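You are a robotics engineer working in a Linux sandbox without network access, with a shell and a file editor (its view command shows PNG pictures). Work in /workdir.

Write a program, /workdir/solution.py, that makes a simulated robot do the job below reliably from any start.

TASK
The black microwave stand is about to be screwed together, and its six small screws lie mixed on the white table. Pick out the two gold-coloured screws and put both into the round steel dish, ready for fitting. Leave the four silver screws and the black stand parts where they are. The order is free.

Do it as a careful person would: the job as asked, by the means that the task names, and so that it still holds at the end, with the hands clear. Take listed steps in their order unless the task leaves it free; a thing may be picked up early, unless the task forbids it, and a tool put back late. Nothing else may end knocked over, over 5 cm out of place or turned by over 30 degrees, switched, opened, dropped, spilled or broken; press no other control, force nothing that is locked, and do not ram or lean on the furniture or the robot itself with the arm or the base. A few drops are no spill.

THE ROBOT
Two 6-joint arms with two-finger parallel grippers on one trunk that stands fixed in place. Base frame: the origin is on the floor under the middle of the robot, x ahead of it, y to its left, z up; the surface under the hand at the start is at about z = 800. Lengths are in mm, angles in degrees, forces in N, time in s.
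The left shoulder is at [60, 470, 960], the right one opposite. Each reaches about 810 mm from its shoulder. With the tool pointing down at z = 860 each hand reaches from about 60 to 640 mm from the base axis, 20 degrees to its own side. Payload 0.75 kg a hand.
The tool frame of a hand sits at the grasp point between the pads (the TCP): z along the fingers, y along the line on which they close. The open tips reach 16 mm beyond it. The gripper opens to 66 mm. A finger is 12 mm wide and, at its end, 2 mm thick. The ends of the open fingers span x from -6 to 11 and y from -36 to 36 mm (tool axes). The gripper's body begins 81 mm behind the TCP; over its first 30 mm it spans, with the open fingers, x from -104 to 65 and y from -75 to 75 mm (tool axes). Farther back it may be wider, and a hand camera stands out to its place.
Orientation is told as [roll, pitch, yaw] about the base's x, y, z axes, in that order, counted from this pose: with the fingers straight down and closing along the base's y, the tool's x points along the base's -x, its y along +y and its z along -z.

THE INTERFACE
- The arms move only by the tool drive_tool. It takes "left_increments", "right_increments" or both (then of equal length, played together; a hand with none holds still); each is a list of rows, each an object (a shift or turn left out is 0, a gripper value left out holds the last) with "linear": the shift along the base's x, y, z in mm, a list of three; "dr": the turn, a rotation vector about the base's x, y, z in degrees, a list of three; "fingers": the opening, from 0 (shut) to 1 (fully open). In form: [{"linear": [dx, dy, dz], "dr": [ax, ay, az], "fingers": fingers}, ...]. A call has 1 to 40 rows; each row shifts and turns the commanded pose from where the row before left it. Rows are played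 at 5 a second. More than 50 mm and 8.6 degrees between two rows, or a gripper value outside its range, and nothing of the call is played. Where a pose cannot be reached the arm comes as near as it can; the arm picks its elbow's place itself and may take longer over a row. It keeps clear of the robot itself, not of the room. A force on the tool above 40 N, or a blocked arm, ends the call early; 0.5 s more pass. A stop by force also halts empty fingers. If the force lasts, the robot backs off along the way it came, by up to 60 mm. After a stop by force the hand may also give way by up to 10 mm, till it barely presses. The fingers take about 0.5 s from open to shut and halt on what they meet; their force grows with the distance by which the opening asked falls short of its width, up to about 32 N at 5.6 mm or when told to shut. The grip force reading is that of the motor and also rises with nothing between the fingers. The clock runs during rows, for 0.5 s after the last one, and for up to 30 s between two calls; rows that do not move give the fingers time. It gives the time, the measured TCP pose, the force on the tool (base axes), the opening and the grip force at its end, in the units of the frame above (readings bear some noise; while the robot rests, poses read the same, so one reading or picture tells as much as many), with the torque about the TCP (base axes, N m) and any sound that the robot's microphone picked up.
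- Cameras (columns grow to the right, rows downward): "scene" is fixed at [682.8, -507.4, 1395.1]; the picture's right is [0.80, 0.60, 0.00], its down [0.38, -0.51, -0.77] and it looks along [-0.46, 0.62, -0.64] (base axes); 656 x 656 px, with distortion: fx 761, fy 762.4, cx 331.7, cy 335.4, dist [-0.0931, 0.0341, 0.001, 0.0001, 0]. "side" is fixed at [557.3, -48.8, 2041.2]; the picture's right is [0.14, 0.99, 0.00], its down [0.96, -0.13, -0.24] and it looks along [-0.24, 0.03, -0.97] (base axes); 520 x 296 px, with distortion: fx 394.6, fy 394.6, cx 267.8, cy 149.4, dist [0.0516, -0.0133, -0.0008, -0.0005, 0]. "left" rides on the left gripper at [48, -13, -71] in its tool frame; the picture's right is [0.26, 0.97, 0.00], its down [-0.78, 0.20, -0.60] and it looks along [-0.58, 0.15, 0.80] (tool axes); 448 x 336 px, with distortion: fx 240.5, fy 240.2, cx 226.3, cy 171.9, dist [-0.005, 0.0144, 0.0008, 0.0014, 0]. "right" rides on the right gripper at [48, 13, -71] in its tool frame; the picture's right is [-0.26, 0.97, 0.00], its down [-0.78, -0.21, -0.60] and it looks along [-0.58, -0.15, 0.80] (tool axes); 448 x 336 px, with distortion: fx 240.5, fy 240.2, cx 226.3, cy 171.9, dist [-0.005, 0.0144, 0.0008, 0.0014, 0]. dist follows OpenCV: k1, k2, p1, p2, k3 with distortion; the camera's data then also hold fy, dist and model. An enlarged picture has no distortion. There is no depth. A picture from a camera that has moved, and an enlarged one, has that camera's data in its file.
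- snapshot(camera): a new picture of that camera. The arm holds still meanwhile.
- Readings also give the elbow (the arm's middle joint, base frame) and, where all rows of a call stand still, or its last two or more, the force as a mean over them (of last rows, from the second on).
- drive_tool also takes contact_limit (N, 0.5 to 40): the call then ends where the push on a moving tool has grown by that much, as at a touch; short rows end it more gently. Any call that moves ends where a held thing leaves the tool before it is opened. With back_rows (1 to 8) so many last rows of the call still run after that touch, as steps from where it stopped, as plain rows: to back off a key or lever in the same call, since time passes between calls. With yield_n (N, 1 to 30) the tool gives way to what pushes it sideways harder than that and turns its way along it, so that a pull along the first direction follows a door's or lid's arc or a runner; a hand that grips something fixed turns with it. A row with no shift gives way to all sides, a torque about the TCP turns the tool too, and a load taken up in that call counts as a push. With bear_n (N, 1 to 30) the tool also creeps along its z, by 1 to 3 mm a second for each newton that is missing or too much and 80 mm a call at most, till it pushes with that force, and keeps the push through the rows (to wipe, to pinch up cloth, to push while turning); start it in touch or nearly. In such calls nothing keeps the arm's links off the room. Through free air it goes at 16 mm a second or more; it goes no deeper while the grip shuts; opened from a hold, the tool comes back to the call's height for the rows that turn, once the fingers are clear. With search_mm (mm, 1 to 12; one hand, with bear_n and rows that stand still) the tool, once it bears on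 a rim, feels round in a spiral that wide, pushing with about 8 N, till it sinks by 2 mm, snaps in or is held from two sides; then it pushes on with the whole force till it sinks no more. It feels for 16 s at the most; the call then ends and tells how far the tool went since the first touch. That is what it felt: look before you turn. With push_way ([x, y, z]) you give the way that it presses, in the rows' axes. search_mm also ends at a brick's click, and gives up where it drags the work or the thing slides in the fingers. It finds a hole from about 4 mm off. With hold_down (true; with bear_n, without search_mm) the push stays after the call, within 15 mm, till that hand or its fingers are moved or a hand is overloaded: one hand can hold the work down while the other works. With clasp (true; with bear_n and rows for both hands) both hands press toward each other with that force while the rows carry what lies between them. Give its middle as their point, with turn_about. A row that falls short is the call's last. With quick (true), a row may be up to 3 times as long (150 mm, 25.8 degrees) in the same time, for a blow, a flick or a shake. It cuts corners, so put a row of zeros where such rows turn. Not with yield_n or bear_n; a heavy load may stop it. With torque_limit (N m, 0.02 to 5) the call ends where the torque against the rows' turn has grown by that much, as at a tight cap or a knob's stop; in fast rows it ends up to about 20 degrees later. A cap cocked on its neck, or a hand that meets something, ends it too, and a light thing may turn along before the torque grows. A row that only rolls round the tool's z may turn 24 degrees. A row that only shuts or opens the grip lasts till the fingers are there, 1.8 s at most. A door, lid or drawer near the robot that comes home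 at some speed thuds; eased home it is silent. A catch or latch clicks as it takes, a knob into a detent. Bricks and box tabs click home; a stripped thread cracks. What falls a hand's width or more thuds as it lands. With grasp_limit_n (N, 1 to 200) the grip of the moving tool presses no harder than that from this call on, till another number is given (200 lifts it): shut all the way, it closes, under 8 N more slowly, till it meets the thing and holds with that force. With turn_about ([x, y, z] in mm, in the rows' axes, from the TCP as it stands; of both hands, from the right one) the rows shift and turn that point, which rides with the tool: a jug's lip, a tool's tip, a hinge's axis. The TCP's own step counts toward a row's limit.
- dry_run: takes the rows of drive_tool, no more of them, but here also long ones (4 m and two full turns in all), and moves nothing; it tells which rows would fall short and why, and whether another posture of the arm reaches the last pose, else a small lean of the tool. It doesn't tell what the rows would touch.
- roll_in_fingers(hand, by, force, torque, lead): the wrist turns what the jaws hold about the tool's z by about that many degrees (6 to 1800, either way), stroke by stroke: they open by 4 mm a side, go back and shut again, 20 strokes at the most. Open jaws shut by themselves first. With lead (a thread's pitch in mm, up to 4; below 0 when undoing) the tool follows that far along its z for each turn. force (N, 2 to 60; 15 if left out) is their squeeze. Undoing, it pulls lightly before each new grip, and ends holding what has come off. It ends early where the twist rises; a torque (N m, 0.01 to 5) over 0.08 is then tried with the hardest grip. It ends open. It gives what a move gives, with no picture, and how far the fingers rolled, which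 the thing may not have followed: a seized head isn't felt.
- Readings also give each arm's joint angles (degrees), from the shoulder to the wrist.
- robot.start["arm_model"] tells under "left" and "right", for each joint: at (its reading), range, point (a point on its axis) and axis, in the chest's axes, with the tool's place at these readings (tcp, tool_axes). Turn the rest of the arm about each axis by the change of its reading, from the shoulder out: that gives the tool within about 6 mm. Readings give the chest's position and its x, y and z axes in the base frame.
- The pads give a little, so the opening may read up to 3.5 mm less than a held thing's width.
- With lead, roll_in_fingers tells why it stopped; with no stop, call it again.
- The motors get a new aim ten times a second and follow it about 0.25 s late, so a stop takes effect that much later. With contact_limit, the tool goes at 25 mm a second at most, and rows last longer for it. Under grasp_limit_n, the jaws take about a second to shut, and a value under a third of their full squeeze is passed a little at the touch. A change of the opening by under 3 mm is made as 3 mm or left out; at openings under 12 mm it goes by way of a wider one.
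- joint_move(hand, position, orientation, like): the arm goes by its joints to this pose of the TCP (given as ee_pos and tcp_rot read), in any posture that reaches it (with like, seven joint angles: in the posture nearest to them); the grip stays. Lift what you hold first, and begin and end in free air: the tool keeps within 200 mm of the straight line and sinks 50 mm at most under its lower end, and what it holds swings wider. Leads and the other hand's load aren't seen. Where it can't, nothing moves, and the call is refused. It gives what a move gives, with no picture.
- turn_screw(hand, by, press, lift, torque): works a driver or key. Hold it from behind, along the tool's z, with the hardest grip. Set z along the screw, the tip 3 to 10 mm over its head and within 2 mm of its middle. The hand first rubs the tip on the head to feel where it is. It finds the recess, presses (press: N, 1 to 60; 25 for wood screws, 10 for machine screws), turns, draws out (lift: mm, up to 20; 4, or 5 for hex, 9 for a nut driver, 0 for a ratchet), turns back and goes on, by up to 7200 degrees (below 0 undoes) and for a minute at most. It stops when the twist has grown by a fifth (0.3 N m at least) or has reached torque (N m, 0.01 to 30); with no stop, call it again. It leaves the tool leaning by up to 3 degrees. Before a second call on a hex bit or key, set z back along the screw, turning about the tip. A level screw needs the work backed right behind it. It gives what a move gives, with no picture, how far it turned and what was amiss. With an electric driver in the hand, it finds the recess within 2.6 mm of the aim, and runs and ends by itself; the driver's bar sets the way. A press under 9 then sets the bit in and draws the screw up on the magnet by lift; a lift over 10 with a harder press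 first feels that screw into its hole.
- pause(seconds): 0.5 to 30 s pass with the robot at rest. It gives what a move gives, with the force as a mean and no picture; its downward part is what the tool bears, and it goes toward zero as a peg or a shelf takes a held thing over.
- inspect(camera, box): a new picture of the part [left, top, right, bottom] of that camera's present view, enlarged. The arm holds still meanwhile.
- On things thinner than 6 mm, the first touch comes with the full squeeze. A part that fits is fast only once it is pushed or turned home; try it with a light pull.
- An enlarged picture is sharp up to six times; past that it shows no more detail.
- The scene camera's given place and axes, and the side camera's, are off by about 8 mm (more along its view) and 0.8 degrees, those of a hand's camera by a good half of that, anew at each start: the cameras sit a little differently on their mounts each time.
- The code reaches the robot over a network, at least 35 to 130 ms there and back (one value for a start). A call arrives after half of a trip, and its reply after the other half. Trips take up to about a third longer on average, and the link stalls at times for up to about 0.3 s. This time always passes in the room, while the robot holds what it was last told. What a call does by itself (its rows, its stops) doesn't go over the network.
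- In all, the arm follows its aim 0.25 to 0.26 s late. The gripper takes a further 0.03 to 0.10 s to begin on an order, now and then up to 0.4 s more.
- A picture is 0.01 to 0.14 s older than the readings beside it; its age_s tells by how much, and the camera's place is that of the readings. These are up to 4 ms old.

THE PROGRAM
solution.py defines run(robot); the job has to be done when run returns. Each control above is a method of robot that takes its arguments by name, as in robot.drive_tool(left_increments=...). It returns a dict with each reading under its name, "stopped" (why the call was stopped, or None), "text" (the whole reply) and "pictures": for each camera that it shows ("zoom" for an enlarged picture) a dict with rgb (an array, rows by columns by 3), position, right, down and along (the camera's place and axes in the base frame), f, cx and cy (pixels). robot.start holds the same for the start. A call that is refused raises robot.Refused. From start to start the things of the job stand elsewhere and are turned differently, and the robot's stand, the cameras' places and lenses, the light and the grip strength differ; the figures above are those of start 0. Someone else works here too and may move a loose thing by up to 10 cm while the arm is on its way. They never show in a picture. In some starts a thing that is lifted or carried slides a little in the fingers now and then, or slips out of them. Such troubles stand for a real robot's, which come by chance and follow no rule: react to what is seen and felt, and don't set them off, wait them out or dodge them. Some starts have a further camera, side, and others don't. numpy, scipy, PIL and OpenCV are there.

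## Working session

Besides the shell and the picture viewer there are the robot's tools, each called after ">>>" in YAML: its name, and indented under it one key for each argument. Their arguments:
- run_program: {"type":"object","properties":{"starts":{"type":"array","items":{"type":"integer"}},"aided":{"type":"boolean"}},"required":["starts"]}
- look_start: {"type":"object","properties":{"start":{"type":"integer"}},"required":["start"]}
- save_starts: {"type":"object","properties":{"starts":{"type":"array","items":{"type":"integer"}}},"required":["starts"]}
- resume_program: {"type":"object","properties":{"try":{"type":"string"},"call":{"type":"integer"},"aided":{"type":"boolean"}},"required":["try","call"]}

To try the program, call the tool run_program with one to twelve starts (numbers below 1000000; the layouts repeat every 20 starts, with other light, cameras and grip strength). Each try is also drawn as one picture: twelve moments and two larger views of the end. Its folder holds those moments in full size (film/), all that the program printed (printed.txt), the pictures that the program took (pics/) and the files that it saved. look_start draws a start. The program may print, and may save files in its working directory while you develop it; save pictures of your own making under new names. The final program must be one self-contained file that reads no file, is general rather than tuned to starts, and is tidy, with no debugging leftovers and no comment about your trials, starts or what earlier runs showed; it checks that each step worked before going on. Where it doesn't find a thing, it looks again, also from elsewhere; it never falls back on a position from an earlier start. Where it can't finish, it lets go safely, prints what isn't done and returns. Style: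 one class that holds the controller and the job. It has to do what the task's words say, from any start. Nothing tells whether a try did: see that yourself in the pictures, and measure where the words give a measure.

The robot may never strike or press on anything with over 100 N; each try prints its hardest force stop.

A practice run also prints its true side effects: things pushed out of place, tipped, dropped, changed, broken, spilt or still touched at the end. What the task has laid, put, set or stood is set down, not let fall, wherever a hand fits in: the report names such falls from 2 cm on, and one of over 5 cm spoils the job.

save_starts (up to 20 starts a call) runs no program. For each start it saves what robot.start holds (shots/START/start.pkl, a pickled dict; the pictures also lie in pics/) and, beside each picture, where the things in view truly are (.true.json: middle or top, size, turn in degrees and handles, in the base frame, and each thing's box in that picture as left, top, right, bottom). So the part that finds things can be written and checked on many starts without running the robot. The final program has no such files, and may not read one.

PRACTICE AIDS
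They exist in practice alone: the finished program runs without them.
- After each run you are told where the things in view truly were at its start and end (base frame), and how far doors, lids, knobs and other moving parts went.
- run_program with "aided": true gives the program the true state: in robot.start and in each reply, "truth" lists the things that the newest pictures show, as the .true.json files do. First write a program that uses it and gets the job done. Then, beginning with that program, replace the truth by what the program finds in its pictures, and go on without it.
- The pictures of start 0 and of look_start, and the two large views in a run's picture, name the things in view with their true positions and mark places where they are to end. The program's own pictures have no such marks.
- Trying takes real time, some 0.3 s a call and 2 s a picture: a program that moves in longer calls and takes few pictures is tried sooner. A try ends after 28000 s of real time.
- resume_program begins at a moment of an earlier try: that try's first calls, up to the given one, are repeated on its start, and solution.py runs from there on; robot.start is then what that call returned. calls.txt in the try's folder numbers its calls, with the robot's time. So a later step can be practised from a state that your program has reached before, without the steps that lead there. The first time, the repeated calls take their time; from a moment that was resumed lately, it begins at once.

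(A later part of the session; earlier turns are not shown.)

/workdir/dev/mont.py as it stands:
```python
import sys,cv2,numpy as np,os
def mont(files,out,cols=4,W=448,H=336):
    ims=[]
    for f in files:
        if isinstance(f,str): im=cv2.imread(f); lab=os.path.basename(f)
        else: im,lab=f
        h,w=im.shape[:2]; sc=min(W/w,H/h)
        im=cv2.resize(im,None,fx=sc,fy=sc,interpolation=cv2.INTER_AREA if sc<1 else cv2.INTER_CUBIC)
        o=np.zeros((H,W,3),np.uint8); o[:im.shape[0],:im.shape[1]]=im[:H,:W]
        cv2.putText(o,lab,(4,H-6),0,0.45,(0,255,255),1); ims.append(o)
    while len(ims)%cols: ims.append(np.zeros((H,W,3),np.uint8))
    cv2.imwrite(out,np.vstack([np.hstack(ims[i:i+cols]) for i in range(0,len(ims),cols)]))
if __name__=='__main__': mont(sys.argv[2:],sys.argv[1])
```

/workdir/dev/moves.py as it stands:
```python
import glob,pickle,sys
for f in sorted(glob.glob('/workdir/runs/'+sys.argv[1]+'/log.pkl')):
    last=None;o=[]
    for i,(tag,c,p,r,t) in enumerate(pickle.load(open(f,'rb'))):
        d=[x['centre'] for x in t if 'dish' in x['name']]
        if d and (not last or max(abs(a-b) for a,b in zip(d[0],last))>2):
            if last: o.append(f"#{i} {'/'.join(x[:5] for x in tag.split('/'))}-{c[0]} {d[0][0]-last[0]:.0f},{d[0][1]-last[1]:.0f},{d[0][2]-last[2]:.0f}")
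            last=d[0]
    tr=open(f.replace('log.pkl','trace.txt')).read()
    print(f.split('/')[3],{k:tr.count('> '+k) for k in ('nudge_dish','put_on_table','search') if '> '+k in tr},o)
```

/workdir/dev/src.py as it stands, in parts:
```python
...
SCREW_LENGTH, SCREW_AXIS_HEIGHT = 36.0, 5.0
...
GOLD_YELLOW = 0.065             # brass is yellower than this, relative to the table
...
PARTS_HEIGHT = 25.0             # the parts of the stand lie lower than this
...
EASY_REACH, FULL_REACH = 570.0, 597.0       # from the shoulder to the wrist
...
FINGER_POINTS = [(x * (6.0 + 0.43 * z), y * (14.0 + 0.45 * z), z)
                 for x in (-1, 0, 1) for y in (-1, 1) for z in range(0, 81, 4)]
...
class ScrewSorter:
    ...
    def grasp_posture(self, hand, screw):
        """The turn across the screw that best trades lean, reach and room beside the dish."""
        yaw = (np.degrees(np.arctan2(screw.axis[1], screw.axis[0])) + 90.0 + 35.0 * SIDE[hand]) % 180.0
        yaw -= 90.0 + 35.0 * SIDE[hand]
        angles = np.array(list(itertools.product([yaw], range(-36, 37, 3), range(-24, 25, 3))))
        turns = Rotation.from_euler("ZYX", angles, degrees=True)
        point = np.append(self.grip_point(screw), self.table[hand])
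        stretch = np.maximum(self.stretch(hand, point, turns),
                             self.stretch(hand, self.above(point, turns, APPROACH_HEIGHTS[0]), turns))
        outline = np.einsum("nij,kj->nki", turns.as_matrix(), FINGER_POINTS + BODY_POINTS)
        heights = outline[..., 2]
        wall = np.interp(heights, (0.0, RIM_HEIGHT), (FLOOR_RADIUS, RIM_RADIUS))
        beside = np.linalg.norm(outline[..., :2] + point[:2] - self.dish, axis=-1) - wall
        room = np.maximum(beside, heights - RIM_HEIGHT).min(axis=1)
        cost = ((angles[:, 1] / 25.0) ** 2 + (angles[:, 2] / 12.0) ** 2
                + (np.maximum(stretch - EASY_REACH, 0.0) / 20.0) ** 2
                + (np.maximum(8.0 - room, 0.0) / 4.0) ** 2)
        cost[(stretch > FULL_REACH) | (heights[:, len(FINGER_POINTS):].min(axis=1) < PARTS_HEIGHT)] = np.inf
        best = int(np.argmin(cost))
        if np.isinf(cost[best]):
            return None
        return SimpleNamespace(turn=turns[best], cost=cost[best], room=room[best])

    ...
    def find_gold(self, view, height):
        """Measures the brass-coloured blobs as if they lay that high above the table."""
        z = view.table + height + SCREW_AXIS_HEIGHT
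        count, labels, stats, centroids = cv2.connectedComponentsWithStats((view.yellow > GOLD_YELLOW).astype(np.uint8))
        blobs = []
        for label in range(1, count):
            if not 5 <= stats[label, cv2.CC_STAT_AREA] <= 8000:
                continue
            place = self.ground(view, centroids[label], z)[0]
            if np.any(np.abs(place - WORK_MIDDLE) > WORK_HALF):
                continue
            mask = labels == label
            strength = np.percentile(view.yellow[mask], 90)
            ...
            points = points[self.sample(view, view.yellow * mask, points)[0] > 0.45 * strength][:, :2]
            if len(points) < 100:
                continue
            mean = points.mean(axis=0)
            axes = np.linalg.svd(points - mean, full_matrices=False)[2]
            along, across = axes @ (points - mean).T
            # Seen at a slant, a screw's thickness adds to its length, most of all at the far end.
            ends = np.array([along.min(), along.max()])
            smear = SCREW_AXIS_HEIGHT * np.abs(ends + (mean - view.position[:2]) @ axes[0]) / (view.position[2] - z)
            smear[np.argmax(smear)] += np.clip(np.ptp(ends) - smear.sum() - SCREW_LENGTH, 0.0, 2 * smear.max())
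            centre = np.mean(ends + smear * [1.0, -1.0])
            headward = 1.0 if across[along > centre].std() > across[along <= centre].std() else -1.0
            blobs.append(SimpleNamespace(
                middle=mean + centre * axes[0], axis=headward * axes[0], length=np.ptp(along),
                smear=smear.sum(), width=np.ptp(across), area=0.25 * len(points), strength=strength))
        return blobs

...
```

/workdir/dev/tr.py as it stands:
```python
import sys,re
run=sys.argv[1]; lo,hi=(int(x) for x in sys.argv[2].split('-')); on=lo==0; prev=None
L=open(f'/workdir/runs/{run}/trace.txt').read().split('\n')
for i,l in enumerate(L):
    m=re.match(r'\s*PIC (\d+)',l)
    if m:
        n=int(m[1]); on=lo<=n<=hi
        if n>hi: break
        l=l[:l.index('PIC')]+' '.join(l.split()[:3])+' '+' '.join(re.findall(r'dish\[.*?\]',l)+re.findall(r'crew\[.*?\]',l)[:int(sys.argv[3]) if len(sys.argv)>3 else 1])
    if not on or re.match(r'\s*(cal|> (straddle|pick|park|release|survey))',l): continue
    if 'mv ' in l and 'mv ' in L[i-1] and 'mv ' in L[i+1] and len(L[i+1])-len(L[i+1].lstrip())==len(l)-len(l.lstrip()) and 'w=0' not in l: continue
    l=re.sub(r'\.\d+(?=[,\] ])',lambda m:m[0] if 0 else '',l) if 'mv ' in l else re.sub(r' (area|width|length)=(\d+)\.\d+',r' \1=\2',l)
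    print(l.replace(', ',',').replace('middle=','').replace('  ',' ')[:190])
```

View /workdir/runs/013_start35/film.png

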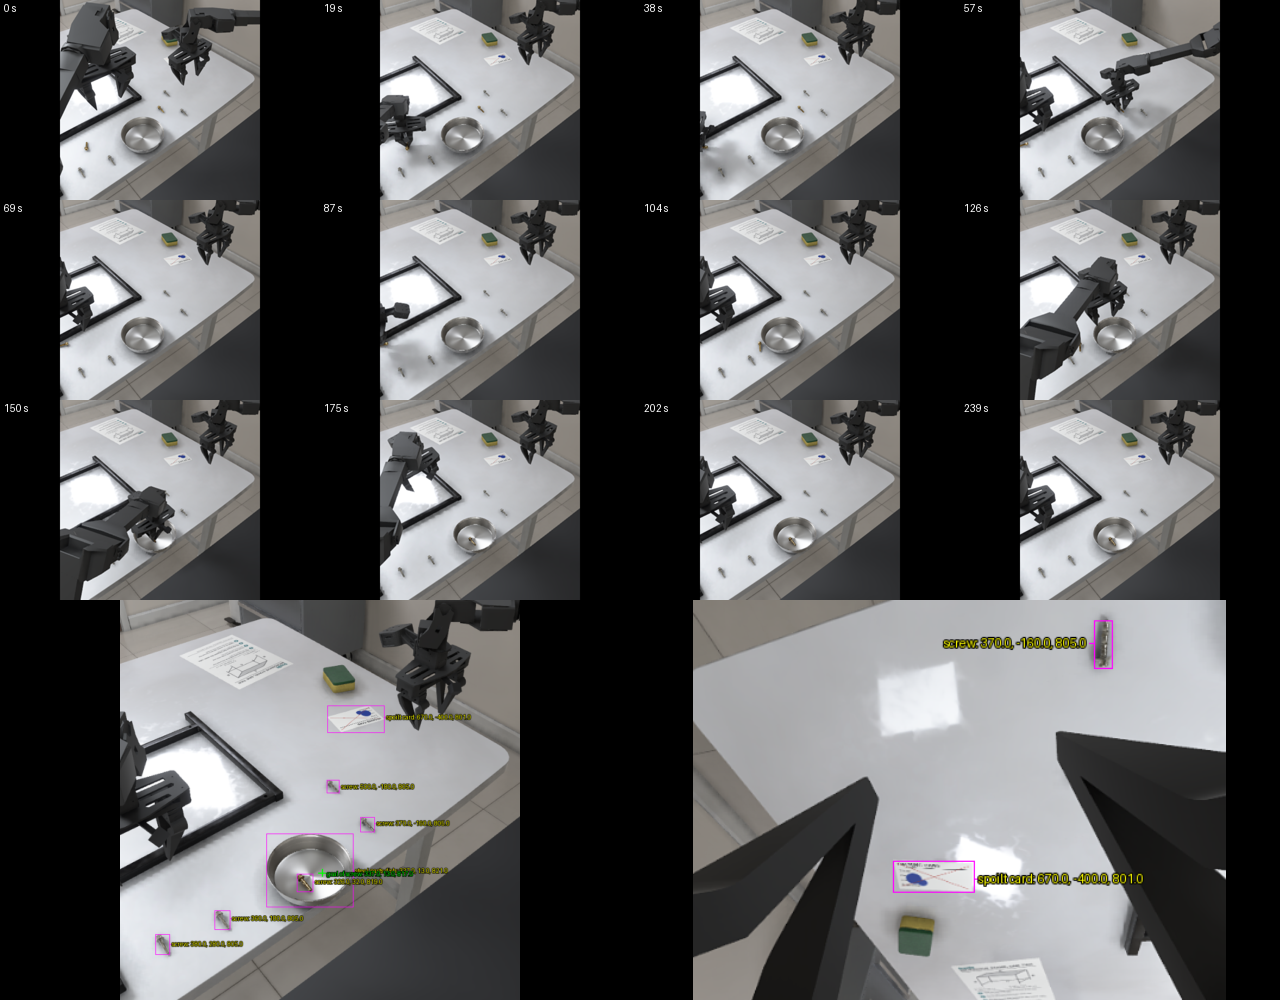

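```bash
cd /workdir; python3 dev/tr.py 013_start35 41-58 2 | cut -c1-190 | grep -v '^\s*mv ' | head -80; cat dev/pics.py
```

```text
PIC 41 scene dish[337,13,821] crew[377,-33,805] crew[326,32,819]
PIC 42 side dish[337,13,821] crew[326,32,819] crew[380,280,805]
PIC 43 left dish[337,13,821] crew[326,32,819] crew[380,280,805]
PIC 44 right dish[337,13,821] crew[326,32,819] crew[380,280,805]
 find_dish scene {[350.5,31.5] score=0.69}
 find_dish side {[341.5,18.0] score=0.59}
 find_dish left None
 find_dish right None
 find_gold scene [{[348.1,46.7] axis=[1.0,-0.08] length=42 smear=6.64 width=12 area=339 strength=0.18}]
 find_gold side [{[331.8,35.5] axis=[1.0,-0.03] length=37 smear=0.42 width=12 area=260 strength=0.12}]
 find_gold left []
 find_gold right []
> search []
 PIC 45 left dish[337,13,821] crew[326,32,819] crew[380,280,805]
  find_dish left None
  find_gold left []
 PIC 46 left dish[337,13,821] crew[326,32,819] crew[360,180,805]
  find_dish left {[325.0,10.5] score=0.55}
  find_gold left []
 PIC 47 left dish[337,13,821] crew[326,32,819] crew[370,-160,805]
  find_dish left {[329.5,15.0] score=0.50}
  find_gold left []
 PIC 48 left dish[337,13,821] crew[326,32,819] crew[370,-160,805]
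  find_dish left None
  find_gold left []
 PIC 49 left dish[337,13,821] crew[326,32,819] crew[380,280,805]
  find_dish left None
  find_gold left []
 PIC 50 right dish[337,13,821] crew[326,32,819] crew[380,280,805]
  find_dish right None
  find_gold right []
 PIC 51 right dish[337,13,821] crew[326,32,819] crew[370,-160,805]
  find_dish right {[337.0,31.5] score=0.45}
  find_gold right []
 PIC 52 right dish[337,13,821] crew[326,32,819] crew[380,280,805]
  find_dish right {[331.0,27.0] score=0.46}
  find_gold right []
 PIC 53 right dish[337,13,821] crew[326,32,819] crew[500,-180,805]
  find_dish right None
  find_gold right []
 PIC 54 right dish[337,13,821] crew[326,32,819] crew[500,-180,805]
  find_dish right None
  find_gold right []
> look_into_dish [left]
 PIC 55 left dish[337,13,821] crew[326,32,819] crew[360,180,805]
 find_dish left {[329.5,10.5] score=0.62}
 find_gold left [{[318.6,32.3] axis=[1.0,-0.04] length=36 smear=1.95 width=10 area=242 strength=0.21}]
< look_into_dish [[-10.9,21.8]]
PIC 56 scene dish[337,13,821] crew[326,32,819] crew[380,280,805]
PIC 57 side dish[337,13,821] crew[326,32,819] crew[380,280,805]
PIC 58 left dish[337,13,821] crew[326,32,819] crew[380,280,805]
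import sys,pickle; sys.path.insert(0,'/workdir/dev')
from mont import mont
f=[]
for a in sys.argv[1:]:
    run,sel=a.split(':'); log=pickle.load(open(f'/workdir/runs/{run}/log.pkl','rb'))
    for part in sel.split(','):
        lo,_,hi=part.partition('-')
        for i in range(int(lo),int(hi or lo)+1):
            if i<len(log): tag,c,p,r,t=log[i]; f.append((p['rgb'][:,:,::-1].copy(),f"{run.split('start')[1]} #{i} {tag.split('/')[-1]} {c}"))
mont(f,'/workdir/dev/a.png',min(6,len(f)),320,240)
```

```bash
cd /workdir; python3 dev/pics.py 013_start35:12,15,41,47,51,52 && echo ok
```

```text
ok
```

View /workdir/dev/a.png

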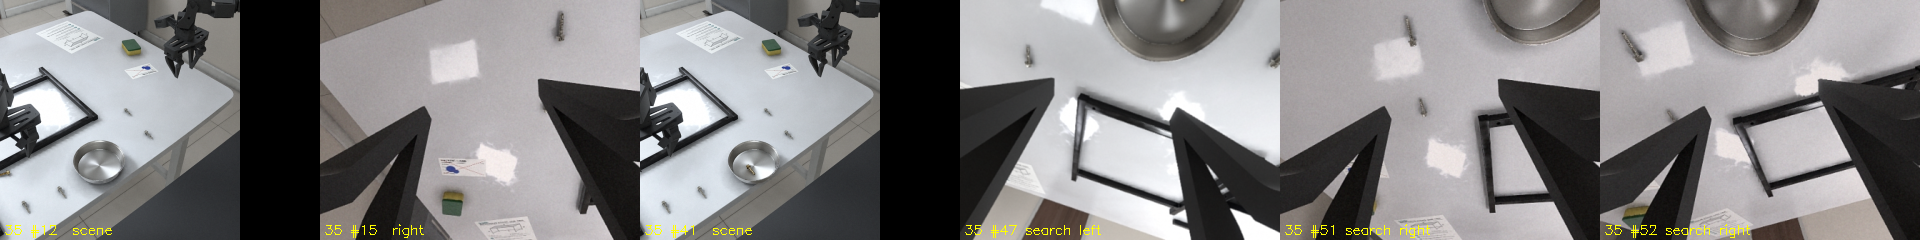

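```bash
cd /workdir; python3 dev/moves.py '01*' | grep nudge; python3 dev/moves.py '009*' | grep nudge; for r in 010_start36 011_start36 012_start36 012_start33 012_start34 013_start35; do echo $r; grep -n "for reach in" runs/$r/solution.py; done; grep -n -A12 '> nudge_dish' runs/013_start35/trace.txt | cut -c1-220
```

```text
010_start36 {'nudge_dish': 2} ['#1 look_-r 34,80,0', '#16 pick/strad/nudge/look_-l -8,-12,0']
011_start36 {'nudge_dish': 5, 'search': 2} ['#1 look_-r 35,80,0', '#9 deliv/look_-r 0,-3,0', '#16 pick/strad/nudge/look_-l -14,-9,0', '#29 pick/strad-l -1,-4,0', '#30 -s 0,-7,0', '#38 pick/strad-l -4,-9,0', '#39 -s -1,-5,0', '#47 pick/strad-l -3,-5,0', '#48 -s -2,-9,0']
012_start3 {'nudge_dish': 1} ['#1 look_-r -4,-52,0', '#5 pick/strad/nudge/look_-r 3,32,0', '#25 deliv/look_-l 0,4,0']
012_start36 {'nudge_dish': 1} ['#1 look_-r 35,79,0', '#16 pick/strad/nudge/look_-l 2,-22,0']
013_start35 {'nudge_dish': 1, 'search': 2} ['#32 pick/strad/nudge/look_-l -27,-33,0']
009_start23 {'nudge_dish': 1} ['#1 look_-r -6,-43,0', '#4 pick/strad/nudge/look_-r 5,20,0']
009_start24 {'nudge_dish': 2} ['#1 look_-r 17,-42,0', '#4 pick/strad/nudge/look_-r -18,17,0']
009_start28 {'nudge_dish': 1} ['#1 look_-r 22,-47,0', '#4 pick/strad/nudge/look_-r -13,18,0']
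009_start38 {'nudge_dish': 1} ['#60 pick/strad/nudge/look_-r 10,21,0']
009_start39 {'nudge_dish': 1} ['#1 look_-r 52,84,0', '#9 deliv/look_-r 0,-3,0', '#16 pick/strad/nudge/look_-l -7,-6,0']
010_start36
253:                      for reach in (40.0, 95.0))
011_start36
254:                      for reach in (40.0, 101.0))
012_start36
254:                      for reach in (40.0, 101.0))
012_start33
254:                      for reach in (40.0, 101.0))
012_start34
254:                      for reach in (40.0, 101.0))
013_start35
254:                      for reach in (40.0, 101.0))
236:    > nudge_dish [left, {middle=[394.7, 119.3] axis=[0.82, -0.58] length=45.56 smear=9.56 width=13.73 area=355.00 strength=0.20}]
237-      mv l t=117.1 aim[[336.7, 6.4, 879.2], R[-4.0, -2.0, 0.0]] lag[-3.9, 4.0, -0.6] z=878.7 F[-9.7, 17.1, -1.4] w=0.0 g=16.1 
238-      mv l t=118.9 aim[[336.7, 6.4, 829.2], R[-4.0, -2.0, 0.0]] lag[-3.1, 2.3, 4.1] z=833.4 F[1.9, -4.2, 5.4] w=0.0 g=16.1 
239-      mv l t=120.9 aim[[308.8, -47.8, 829.2], R[-4.0, -2.0, 0.0]] lag[1.6, 7.5, 0.9] z=830.1 F[-9.1, 22.9, 0.9] w=0.0 g=15.2 
240-      mv l t=122.2 aim[[315.7, -34.5, 859.2], R[-4.0, -2.0, 0.0]] lag[-6.3, 3.6, -19.6] z=839.6 F[10.5, -22.8, -2.8] w=0.0 g=16.1 
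241-      > look_into_dish [left]
242-        mv l t=123.0 aim[[315.7, -34.5, 859.2], R[-4.0, -2.0, 0.0]] lag[-6.3, 3.8, -19.5] z=839.7 F[10.1, -21.9, -3.7] w=0.0 g=15.8 
243-        mv l t=124.2 aim[[315.0, -33.1, 880.8], R[-4.0, -2.0, 0.0]] lag[-6.4, 7.1, -22.8] z=858.0 F[-0.7, 1.1, -7.3] w=0.0 g=15.9 
244-        mv l t=126.3 aim[[355.0, 42.0, 930.2], R[0.0, 0.0, 0.0]] lag[-3.2, 2.4, -16.3] z=913.9 F[5.1, -7.6, -3.9] w=65.6 g=0.0 
245-        PIC 32 left crew[377, -33, 805] dish[337, 13, 821] crew[388, 128, 805] crew[360, 180, 805] crew[370, -160, 805] crew[380, 280, 805] crew[500, -180, 805]
246-        find_dish left {middle=[331.0, 12.0] score=0.59}
247-        mv l t=128.1 aim[[331.0, 12.0, 930.2], R[0.0, 0.0, 0.0]] lag[-2.4, 4.9, -0.7] z=929.6 F[-11.0, 19.1, -4.7] w=65.6 g=0.0 
248-        PIC 33 left crew[377, -33, 805] dish[337, 13, 821] crew[388, 128, 805] crew[360, 180, 805] crew[370, -160, 805] crew[500, -180, 805] crew[380, 280, 805]
```

```bash
cd /workdir; python3 - <<'E'
p='dev/src.py'; s=open(p).read()
def rep(a,b):
    global s
    assert s.count(a)==1,a
    s=s.replace(a,b)
rep("for reach in (40.0, 101.0))","for reach in (40.0, 98.0))")
rep("""        count, labels, stats, centroids = cv2.connectedComponentsWithStats((view.yellow > GOLD_YELLOW).astype(np.uint8))
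""","""        brass = (view.yellow > GOLD_YELLOW).astype(np.uint8)
        count, labels, stats, centroids = cv2.connectedComponentsWithStats(brass)
""")
rep("""            smear = SCREW_AXIS_HEIGHT * np.abs(ends + (mean - view.position[:2]) @ axes[0]) / (view.position[2] - z)
            smear[np.argmax(smear)] += np.clip(np.ptp(ends) - smear.sum() - SCREW_LENGTH, 0.0, 2 * smear.max())
""","""            slant = np.abs(ends + (mean - view.position[:2]) @ axes[0]) / (view.position[2] - z)
            smear = SCREW_AXIS_HEIGHT * slant
            surplus = np.ptp(ends) - smear.sum() - SCREW_LENGTH
            smear[np.argmax(smear)] += np.clip(surplus, 0.0, 2 * smear.max())
""")
rep("""        cost[(stretch > FULL_REACH) | (heights[:, len(FINGER_POINTS):].min(axis=1) < PARTS_HEIGHT)] = np.inf
""","""        body_height = heights[:, len(FINGER_POINTS):].min(axis=1)
        cost[(stretch > FULL_REACH) | (body_height < PARTS_HEIGHT)] = np.inf
""")
open(p,'w').write(s)
E
awk 'length>105{print FILENAME": "FNR": "length}' dev/src.py; python3 -m pyflakes dev/src.py 2>&1 | head; python3 -c "import sys; sys.path.insert(0,'dev'); import src; print('ok')"; cp dev/src.py solution.py; grep -n -i "truth\|open(\|pickle" solution.py
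```

```text
dev/src.py: 425: 109
dev/src.py: 426: 106
dev/src.py: 513: 108
dev/src.py: 607: 106
dev/src.py: 676: 106
python3.13: No module named pyflakes
ok
```

>>> run_program:
  starts: [212,213,214,215,216,217,218,219,220,221,222,223]

```text
start 212: the program ran to its end; ended at 89 s after 84 calls; force stops 0; side effects: none; picture: runs/014_start212/film.png
truly, at the start (base frame, mm): screw middle [440.0, -149.0, 805.0], turned 90.0 degrees; steel parts dish middle [433.0, -18.0, 821.0], turned -93.0 degrees; screw middle [465.0, 169.0, 805.0], turned -116.0 degrees; screw middle [360.0, 131.0, 805.0], turned 90.0 degrees; screw middle [370.0, -209.0, 805.0], turned 90.0 degrees; screw middle [380.0, 231.0, 805.0], turned 90.0 degrees; screw middle [500.0, -229.0, 805.0], turned 90.0 degrees
truly, at the end (base frame, mm): screw middle [415.0, -36.0, 819.0], turned 95.0 degrees; steel parts dish middle [432.0, -16.0, 821.0], turned -93.0 degrees; screw middle [426.0, 7.0, 819.0], turned -87.0 degrees; screw middle [380.0, 231.0, 805.0], turned 90.0 degrees; screw middle [370.0, -209.0, 805.0], turned 90.0 degrees; screw middle [360.0, 131.0, 805.0], turned 90.0 degrees; screw middle [500.0, -229.0, 805.0], turned 90.0 degrees; steel tray middle [544.0, 565.0, 811.0], turned 90.0 degrees; spoilt card middle [670.0, -450.0, 801.0], its own corners [[694.0, -520.0, 800.0], [721.0, -396.0, 800.0], [646.0, -380.0, 800.0], [620.0, -504.0, 801.0]], 100% lying open

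start 213: the program ran to its end; ended at 85 s after 83 calls; force stops 0; side effects: none; picture: runs/014_start213/film.png
truly, at the start (base frame, mm): screw middle [440.0, -150.0, 805.0], turned 90.0 degrees; steel parts dish middle [378.0, 15.0, 821.0], turned 17.0 degrees; screw middle [465.0, 169.0, 805.0], turned -116.0 degrees; screw middle [360.0, 130.0, 805.0], turned 90.0 degrees; screw middle [380.0, 230.0, 805.0], turned 90.0 degrees; screw middle [370.0, -210.0, 805.0], turned 90.0 degrees; screw middle [500.0, -230.0, 805.0], turned 90.0 degrees
truly, at the end (base frame, mm): screw middle [372.0, -16.0, 819.0], turned 92.0 degrees; steel parts dish middle [377.0, 12.0, 821.0], turned 18.0 degrees; screw middle [363.0, 34.0, 819.0], turned -88.0 degrees; screw middle [380.0, 230.0, 805.0], turned 90.0 degrees; screw middle [370.0, -210.0, 805.0], turned 90.0 degrees; screw middle [360.0, 130.0, 805.0], turned 90.0 degrees; screw middle [500.0, -230.0, 805.0], turned 90.0 degrees; steel tray middle [544.0, 565.0, 811.0], turned 90.0 degrees; spoilt card middle [670.0, -450.0, 801.0], its own corners [[694.0, -520.0, 800.0], [720.0, -396.0, 800.0], [646.0, -380.0, 800.0], [620.0, -504.0, 801.0]], 100% lying open

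start 214: the program ran to its end; ended at 83 s after 84 calls; force stops 0; side effects: none; picture: runs/014_start214/film.png
truly, at the start (base frame, mm): screw middle [440.0, -150.0, 805.0], turned 90.0 degrees; steel parts dish middle [361.0, 6.0, 821.0], turned -103.0 degrees; screw middle [465.0, 169.0, 805.0], turned -116.0 degrees; screw middle [360.0, 130.0, 805.0], turned 90.0 degrees; screw middle [380.0, 230.0, 805.0], turned 90.0 degrees; screw middle [370.0, -210.0, 805.0], turned 90.0 degrees; screw middle [500.0, -230.0, 805.0], turned 90.0 degrees
truly, at the end (base frame, mm): screw middle [352.0, -9.0, 819.0], turned 96.0 degrees; steel parts dish middle [361.0, 9.0, 821.0], turned -102.0 degrees; screw middle [366.0, 28.0, 819.0], turned -78.0 degrees; screw middle [380.0, 230.0, 805.0], turned 90.0 degrees; screw middle [370.0, -210.0, 805.0], turned 90.0 degrees; screw middle [360.0, 130.0, 805.0], turned 90.0 degrees; screw middle [500.0, -230.0, 805.0], turned 90.0 degrees; steel tray middle [544.0, 565.0, 811.0], turned 90.0 degrees; spoilt card middle [670.0, -450.0, 801.0], its own corners [[694.0, -520.0, 800.0], [720.0, -396.0, 800.0], [646.0, -380.0, 800.0], [620.0, -504.0, 801.0]], 100% lying open

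start 215: the program ran to its end; ended at 83 s after 82 calls; force stops 0; side effects: none; picture: runs/014_start215/film.png
truly, at the start (base frame, mm): screw middle [440.0, -100.0, 805.0], turned 90.0 degrees; steel parts dish middle [364.0, 46.0, 821.0], turned 16.0 degrees; screw middle [465.0, 219.0, 805.0], turned -116.0 degrees; screw middle [370.0, -160.0, 805.0], turned 90.0 degrees; screw middle [360.0, 180.0, 805.0], turned 90.0 degrees; screw middle [500.0, -180.0, 805.0], turned 90.0 degrees; screw middle [380.0, 280.0, 805.0], turned 90.0 degrees
truly, at the end (base frame, mm): screw middle [355.0, 30.0, 819.0], turned 96.0 degrees; steel parts dish middle [364.0, 44.0, 821.0], turned 16.0 degrees; screw middle [361.0, 67.0, 819.0], turned -87.0 degrees; screw middle [380.0, 280.0, 805.0], turned 90.0 degrees; screw middle [360.0, 180.0, 805.0], turned 90.0 degrees; screw middle [370.0, -160.0, 805.0], turned 90.0 degrees; screw middle [500.0, -180.0, 805.0], turned 90.0 degrees; spoilt card middle [670.0, -400.0, 801.0], its own corners [[694.0, -470.0, 800.0], [720.0, -346.0, 800.0], [646.0, -330.0, 800.0], [620.0, -454.0, 801.0]], 100% lying open

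start 216: the program ran to its end; ended at 82 s after 84 calls; force stops 0; side effects: none; picture: runs/014_start216/film.png
truly, at the start (base frame, mm): screw middle [440.0, -99.0, 805.0], turned 90.0 degrees; steel parts dish middle [418.0, 64.0, 821.0], turned 174.0 degrees; screw middle [465.0, 219.0, 805.0], turned -116.0 degrees; screw middle [360.0, 181.0, 805.0], turned 90.0 degrees; screw middle [379.0, 281.0, 805.0], turned 90.0 degrees; screw middle [370.0, -159.0, 805.0], turned 90.0 degrees; screw middle [500.0, -179.0, 805.0], turned 90.0 degrees
truly, at the end (base frame, mm): screw middle [411.0, 47.0, 819.0], turned 92.0 degrees; steel parts dish middle [418.0, 64.0, 821.0], turned 173.0 degrees; screw middle [417.0, 88.0, 819.0], turned -83.0 degrees; screw middle [379.0, 281.0, 805.0], turned 90.0 degrees; screw middle [360.0, 181.0, 805.0], turned 90.0 degrees; screw middle [370.0, -159.0, 805.0], turned 90.0 degrees; screw middle [500.0, -179.0, 805.0], turned 90.0 degrees; spoilt card middle [670.0, -400.0, 801.0], its own corners [[694.0, -470.0, 800.0], [720.0, -346.0, 800.0], [646.0, -330.0, 800.0], [620.0, -454.0, 801.0]], 100% lying open

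start 217: the program ran to its end; ended at 79 s after 78 calls; force stops 0; side effects: none; picture: runs/014_start217/film.png
truly, at the start (base frame, mm): screw middle [440.0, -199.0, 805.0], turned 90.0 degrees; steel parts dish middle [422.0, -62.0, 821.0], turned -35.0 degrees; screw middle [465.0, 119.0, 805.0], turned -116.0 degrees; screw middle [370.0, -259.0, 805.0], turned 90.0 degrees; screw middle [360.0, 81.0, 805.0], turned 90.0 degrees; screw middle [380.0, 181.0, 805.0], turned 90.0 degrees; screw middle [500.0, -279.0, 805.0], turned 90.0 degrees
truly, at the end (base frame, mm): screw middle [411.0, -80.0, 819.0], turned 94.0 degrees; steel parts dish middle [422.0, -61.0, 821.0], turned -35.0 degrees; screw middle [426.0, -47.0, 819.0], turned -91.0 degrees; screw middle [370.0, -259.0, 805.0], turned 90.0 degrees; screw middle [380.0, 181.0, 805.0], turned 90.0 degrees; screw middle [500.0, -279.0, 805.0], turned 90.0 degrees; screw middle [360.0, 81.0, 805.0], turned 90.0 degrees; steel tray middle [544.0, 515.0, 811.0], turned 90.0 degrees

start 218: the program ran to its end; ended at 81 s after 82 calls; force stops 0; side effects: none; picture: runs/014_start218/film.png
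truly, at the start (base frame, mm): screw middle [440.0, -150.0, 805.0], turned 90.0 degrees; steel parts dish middle [405.0, -4.0, 821.0], turned -117.0 degrees; screw middle [465.0, 169.0, 805.0], turned -116.0 degrees; screw middle [360.0, 130.0, 805.0], turned 90.0 degrees; screw middle [380.0, 230.0, 805.0], turned 90.0 degrees; screw middle [370.0, -210.0, 805.0], turned 90.0 degrees; screw middle [500.0, -230.0, 805.0], turned 90.0 degrees
truly, at the end (base frame, mm): screw middle [398.0, -27.0, 819.0], turned 95.0 degrees; steel parts dish middle [405.0, -4.0, 821.0], turned -117.0 degrees; screw middle [393.0, 16.0, 819.0], turned -89.0 degrees; screw middle [380.0, 230.0, 805.0], turned 90.0 degrees; screw middle [370.0, -210.0, 805.0], turned 90.0 degrees; screw middle [360.0, 130.0, 805.0], turned 90.0 degrees; screw middle [500.0, -230.0, 805.0], turned 90.0 degrees; steel tray middle [544.0, 565.0, 811.0], turned 90.0 degrees; spoilt card middle [670.0, -450.0, 801.0], its own corners [[694.0, -520.0, 800.0], [720.0, -396.0, 800.0], [646.0, -380.0, 800.0], [620.0, -504.0, 801.0]], 100% lying open

start 219: the program ran to its end; ended at 86 s after 82 calls; force stops 0; side effects: none; picture: runs/014_start219/film.png
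truly, at the start (base frame, mm): screw middle [490.0, -199.0, 805.0], turned 90.0 degrees; steel parts dish middle [426.0, -41.0, 821.0], turned 77.0 degrees; screw middle [515.0, 119.0, 805.0], turned -116.0 degrees; screw middle [420.0, -259.0, 805.0], turned 90.0 degrees; screw middle [410.0, 81.0, 805.0], turned 90.0 degrees; screw middle [430.0, 181.0, 805.0], turned 90.0 degrees; screw middle [550.0, -279.0, 805.0], turned 90.0 degrees
truly, at the end (base frame, mm): screw middle [413.0, -53.0, 819.0], turned 99.0 degrees; steel parts dish middle [426.0, -41.0, 821.0], turned 77.0 degrees; screw middle [438.0, -20.0, 819.0], turned -88.0 degrees; screw middle [420.0, -259.0, 805.0], turned 90.0 degrees; screw middle [430.0, 181.0, 805.0], turned 90.0 degrees; screw middle [410.0, 81.0, 805.0], turned 90.0 degrees; screw middle [550.0, -279.0, 805.0], turned 90.0 degrees; steel tray middle [594.0, 515.0, 811.0], turned 90.0 degrees

start 220: the program ran to its end; ended at 82 s after 82 calls; force stops 0; side effects: none; picture: runs/014_start220/film.png
truly, at the start (base frame, mm): screw middle [440.0, -200.0, 805.0], turned 90.0 degrees; steel parts dish middle [374.0, -73.0, 821.0], turned -65.0 degrees; screw middle [465.0, 119.0, 805.0], turned -116.0 degrees; screw middle [360.0, 80.0, 805.0], turned 90.0 degrees; screw middle [380.0, 180.0, 805.0], turned 90.0 degrees; screw middle [370.0, -260.0, 805.0], turned 90.0 degrees; screw middle [500.0, -280.0, 805.0], turned 90.0 degrees; leg frame middle [740.0, 24.0, 809.0], turned 90.0 degrees
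truly, at the end (base frame, mm): screw middle [379.0, -96.0, 819.0], turned 95.0 degrees; steel parts dish middle [374.0, -72.0, 821.0], turned -66.0 degrees; screw middle [362.0, -53.0, 819.0], turned -87.0 degrees; screw middle [370.0, -260.0, 805.0], turned 90.0 degrees; screw middle [380.0, 180.0, 805.0], turned 90.0 degrees; screw middle [500.0, -280.0, 805.0], turned 90.0 degrees; screw middle [360.0, 80.0, 805.0], turned 90.0 degrees; steel tray middle [544.0, 515.0, 811.0], turned 90.0 degrees

start 221: the program ran to its end; ended at 88 s after 87 calls; force stops 0; side effects: none; picture: runs/014_start221/film.png
truly, at the start (base frame, mm): screw middle [490.0, -150.0, 805.0], turned 90.0 degrees; steel parts dish middle [432.0, -15.0, 821.0], turned -92.0 degrees; screw middle [515.0, 169.0, 805.0], turned -116.0 degrees; screw middle [430.0, 230.0, 805.0], turned 90.0 degrees; screw middle [410.0, 130.0, 805.0], turned 90.0 degrees; screw middle [420.0, -210.0, 805.0], turned 90.0 degrees; screw middle [550.0, -230.0, 805.0], turned 90.0 degrees
truly, at the end (base frame, mm): screw middle [422.0, -39.0, 819.0], turned 95.0 degrees; steel parts dish middle [431.0, -15.0, 821.0], turned -93.0 degrees; screw middle [430.0, 3.0, 819.0], turned -97.0 degrees; screw middle [430.0, 230.0, 805.0], turned 90.0 degrees; screw middle [420.0, -210.0, 805.0], turned 90.0 degrees; screw middle [410.0, 130.0, 805.0], turned 90.0 degrees; screw middle [550.0, -230.0, 805.0], turned 90.0 degrees; steel tray middle [594.0, 565.0, 811.0], turned 90.0 degrees

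start 222: the program ran to its end; ended at 91 s after 90 calls; force stops 0; side effects: none; picture: runs/014_start222/film.png
truly, at the start (base frame, mm): screw middle [440.0, -149.0, 805.0], turned 90.0 degrees; steel parts dish middle [372.0, -11.0, 821.0], turned 79.0 degrees; screw middle [465.0, 169.0, 805.0], turned -116.0 degrees; screw middle [370.0, -209.0, 805.0], turned 90.0 degrees; screw middle [360.0, 131.0, 805.0], turned 90.0 degrees; screw middle [500.0, -229.0, 805.0], turned 90.0 degrees; screw middle [380.0, 231.0, 805.0], turned 90.0 degrees
truly, at the end (base frame, mm): screw middle [381.0, -37.0, 819.0], turned 90.0 degrees; steel parts dish middle [372.0, -11.0, 821.0], turned 78.0 degrees; screw middle [356.0, 12.0, 819.0], turned -90.0 degrees; screw middle [380.0, 231.0, 805.0], turned 90.0 degrees; screw middle [370.0, -209.0, 805.0], turned 90.0 degrees; screw middle [360.0, 131.0, 805.0], turned 90.0 degrees; screw middle [500.0, -229.0, 805.0], turned 90.0 degrees; steel tray middle [544.0, 565.0, 811.0], turned 90.0 degrees; spoilt card middle [670.0, -450.0, 801.0], its own corners [[694.0, -520.0, 800.0], [721.0, -396.0, 800.0], [646.0, -380.0, 800.0], [620.0, -504.0, 801.0]], 100% lying open

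start 223: the program ran to its end; ended at 86 s after 83 calls; force stops 0; side effects: none; picture: runs/014_start223/film.png
truly, at the start (base frame, mm): screw middle [440.0, -100.0, 805.0], turned 90.0 degrees; steel parts dish middle [439.0, 19.0, 821.0], turned -10.0 degrees; screw middle [465.0, 219.0, 805.0], turned -116.0 degrees; screw middle [360.0, 180.0, 805.0], turned 90.0 degrees; screw middle [380.0, 280.0, 805.0], turned 90.0 degrees; screw middle [370.0, -160.0, 805.0], turned 90.0 degrees; screw middle [500.0, -180.0, 805.0], turned 90.0 degrees; leg frame middle [740.0, 124.0, 809.0], turned 90.0 degrees
truly, at the end (base frame, mm): screw middle [435.0, 3.0, 819.0], turned 94.0 degrees; steel parts dish middle [439.0, 19.0, 821.0], turned -10.0 degrees; screw middle [432.0, 37.0, 819.0], turned -102.0 degrees; screw middle [380.0, 280.0, 805.0], turned 90.0 degrees; screw middle [360.0, 180.0, 805.0], turned 90.0 degrees; screw middle [370.0, -160.0, 805.0], turned 90.0 degrees; screw middle [500.0, -180.0, 805.0], turned 90.0 degrees; spoilt card middle [670.0, -400.0, 801.0], its own corners [[694.0, -470.0, 800.0], [720.0, -346.0, 800.0], [646.0, -330.0, 800.0], [620.0, -454.0, 801.0]], 100% lying open
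```

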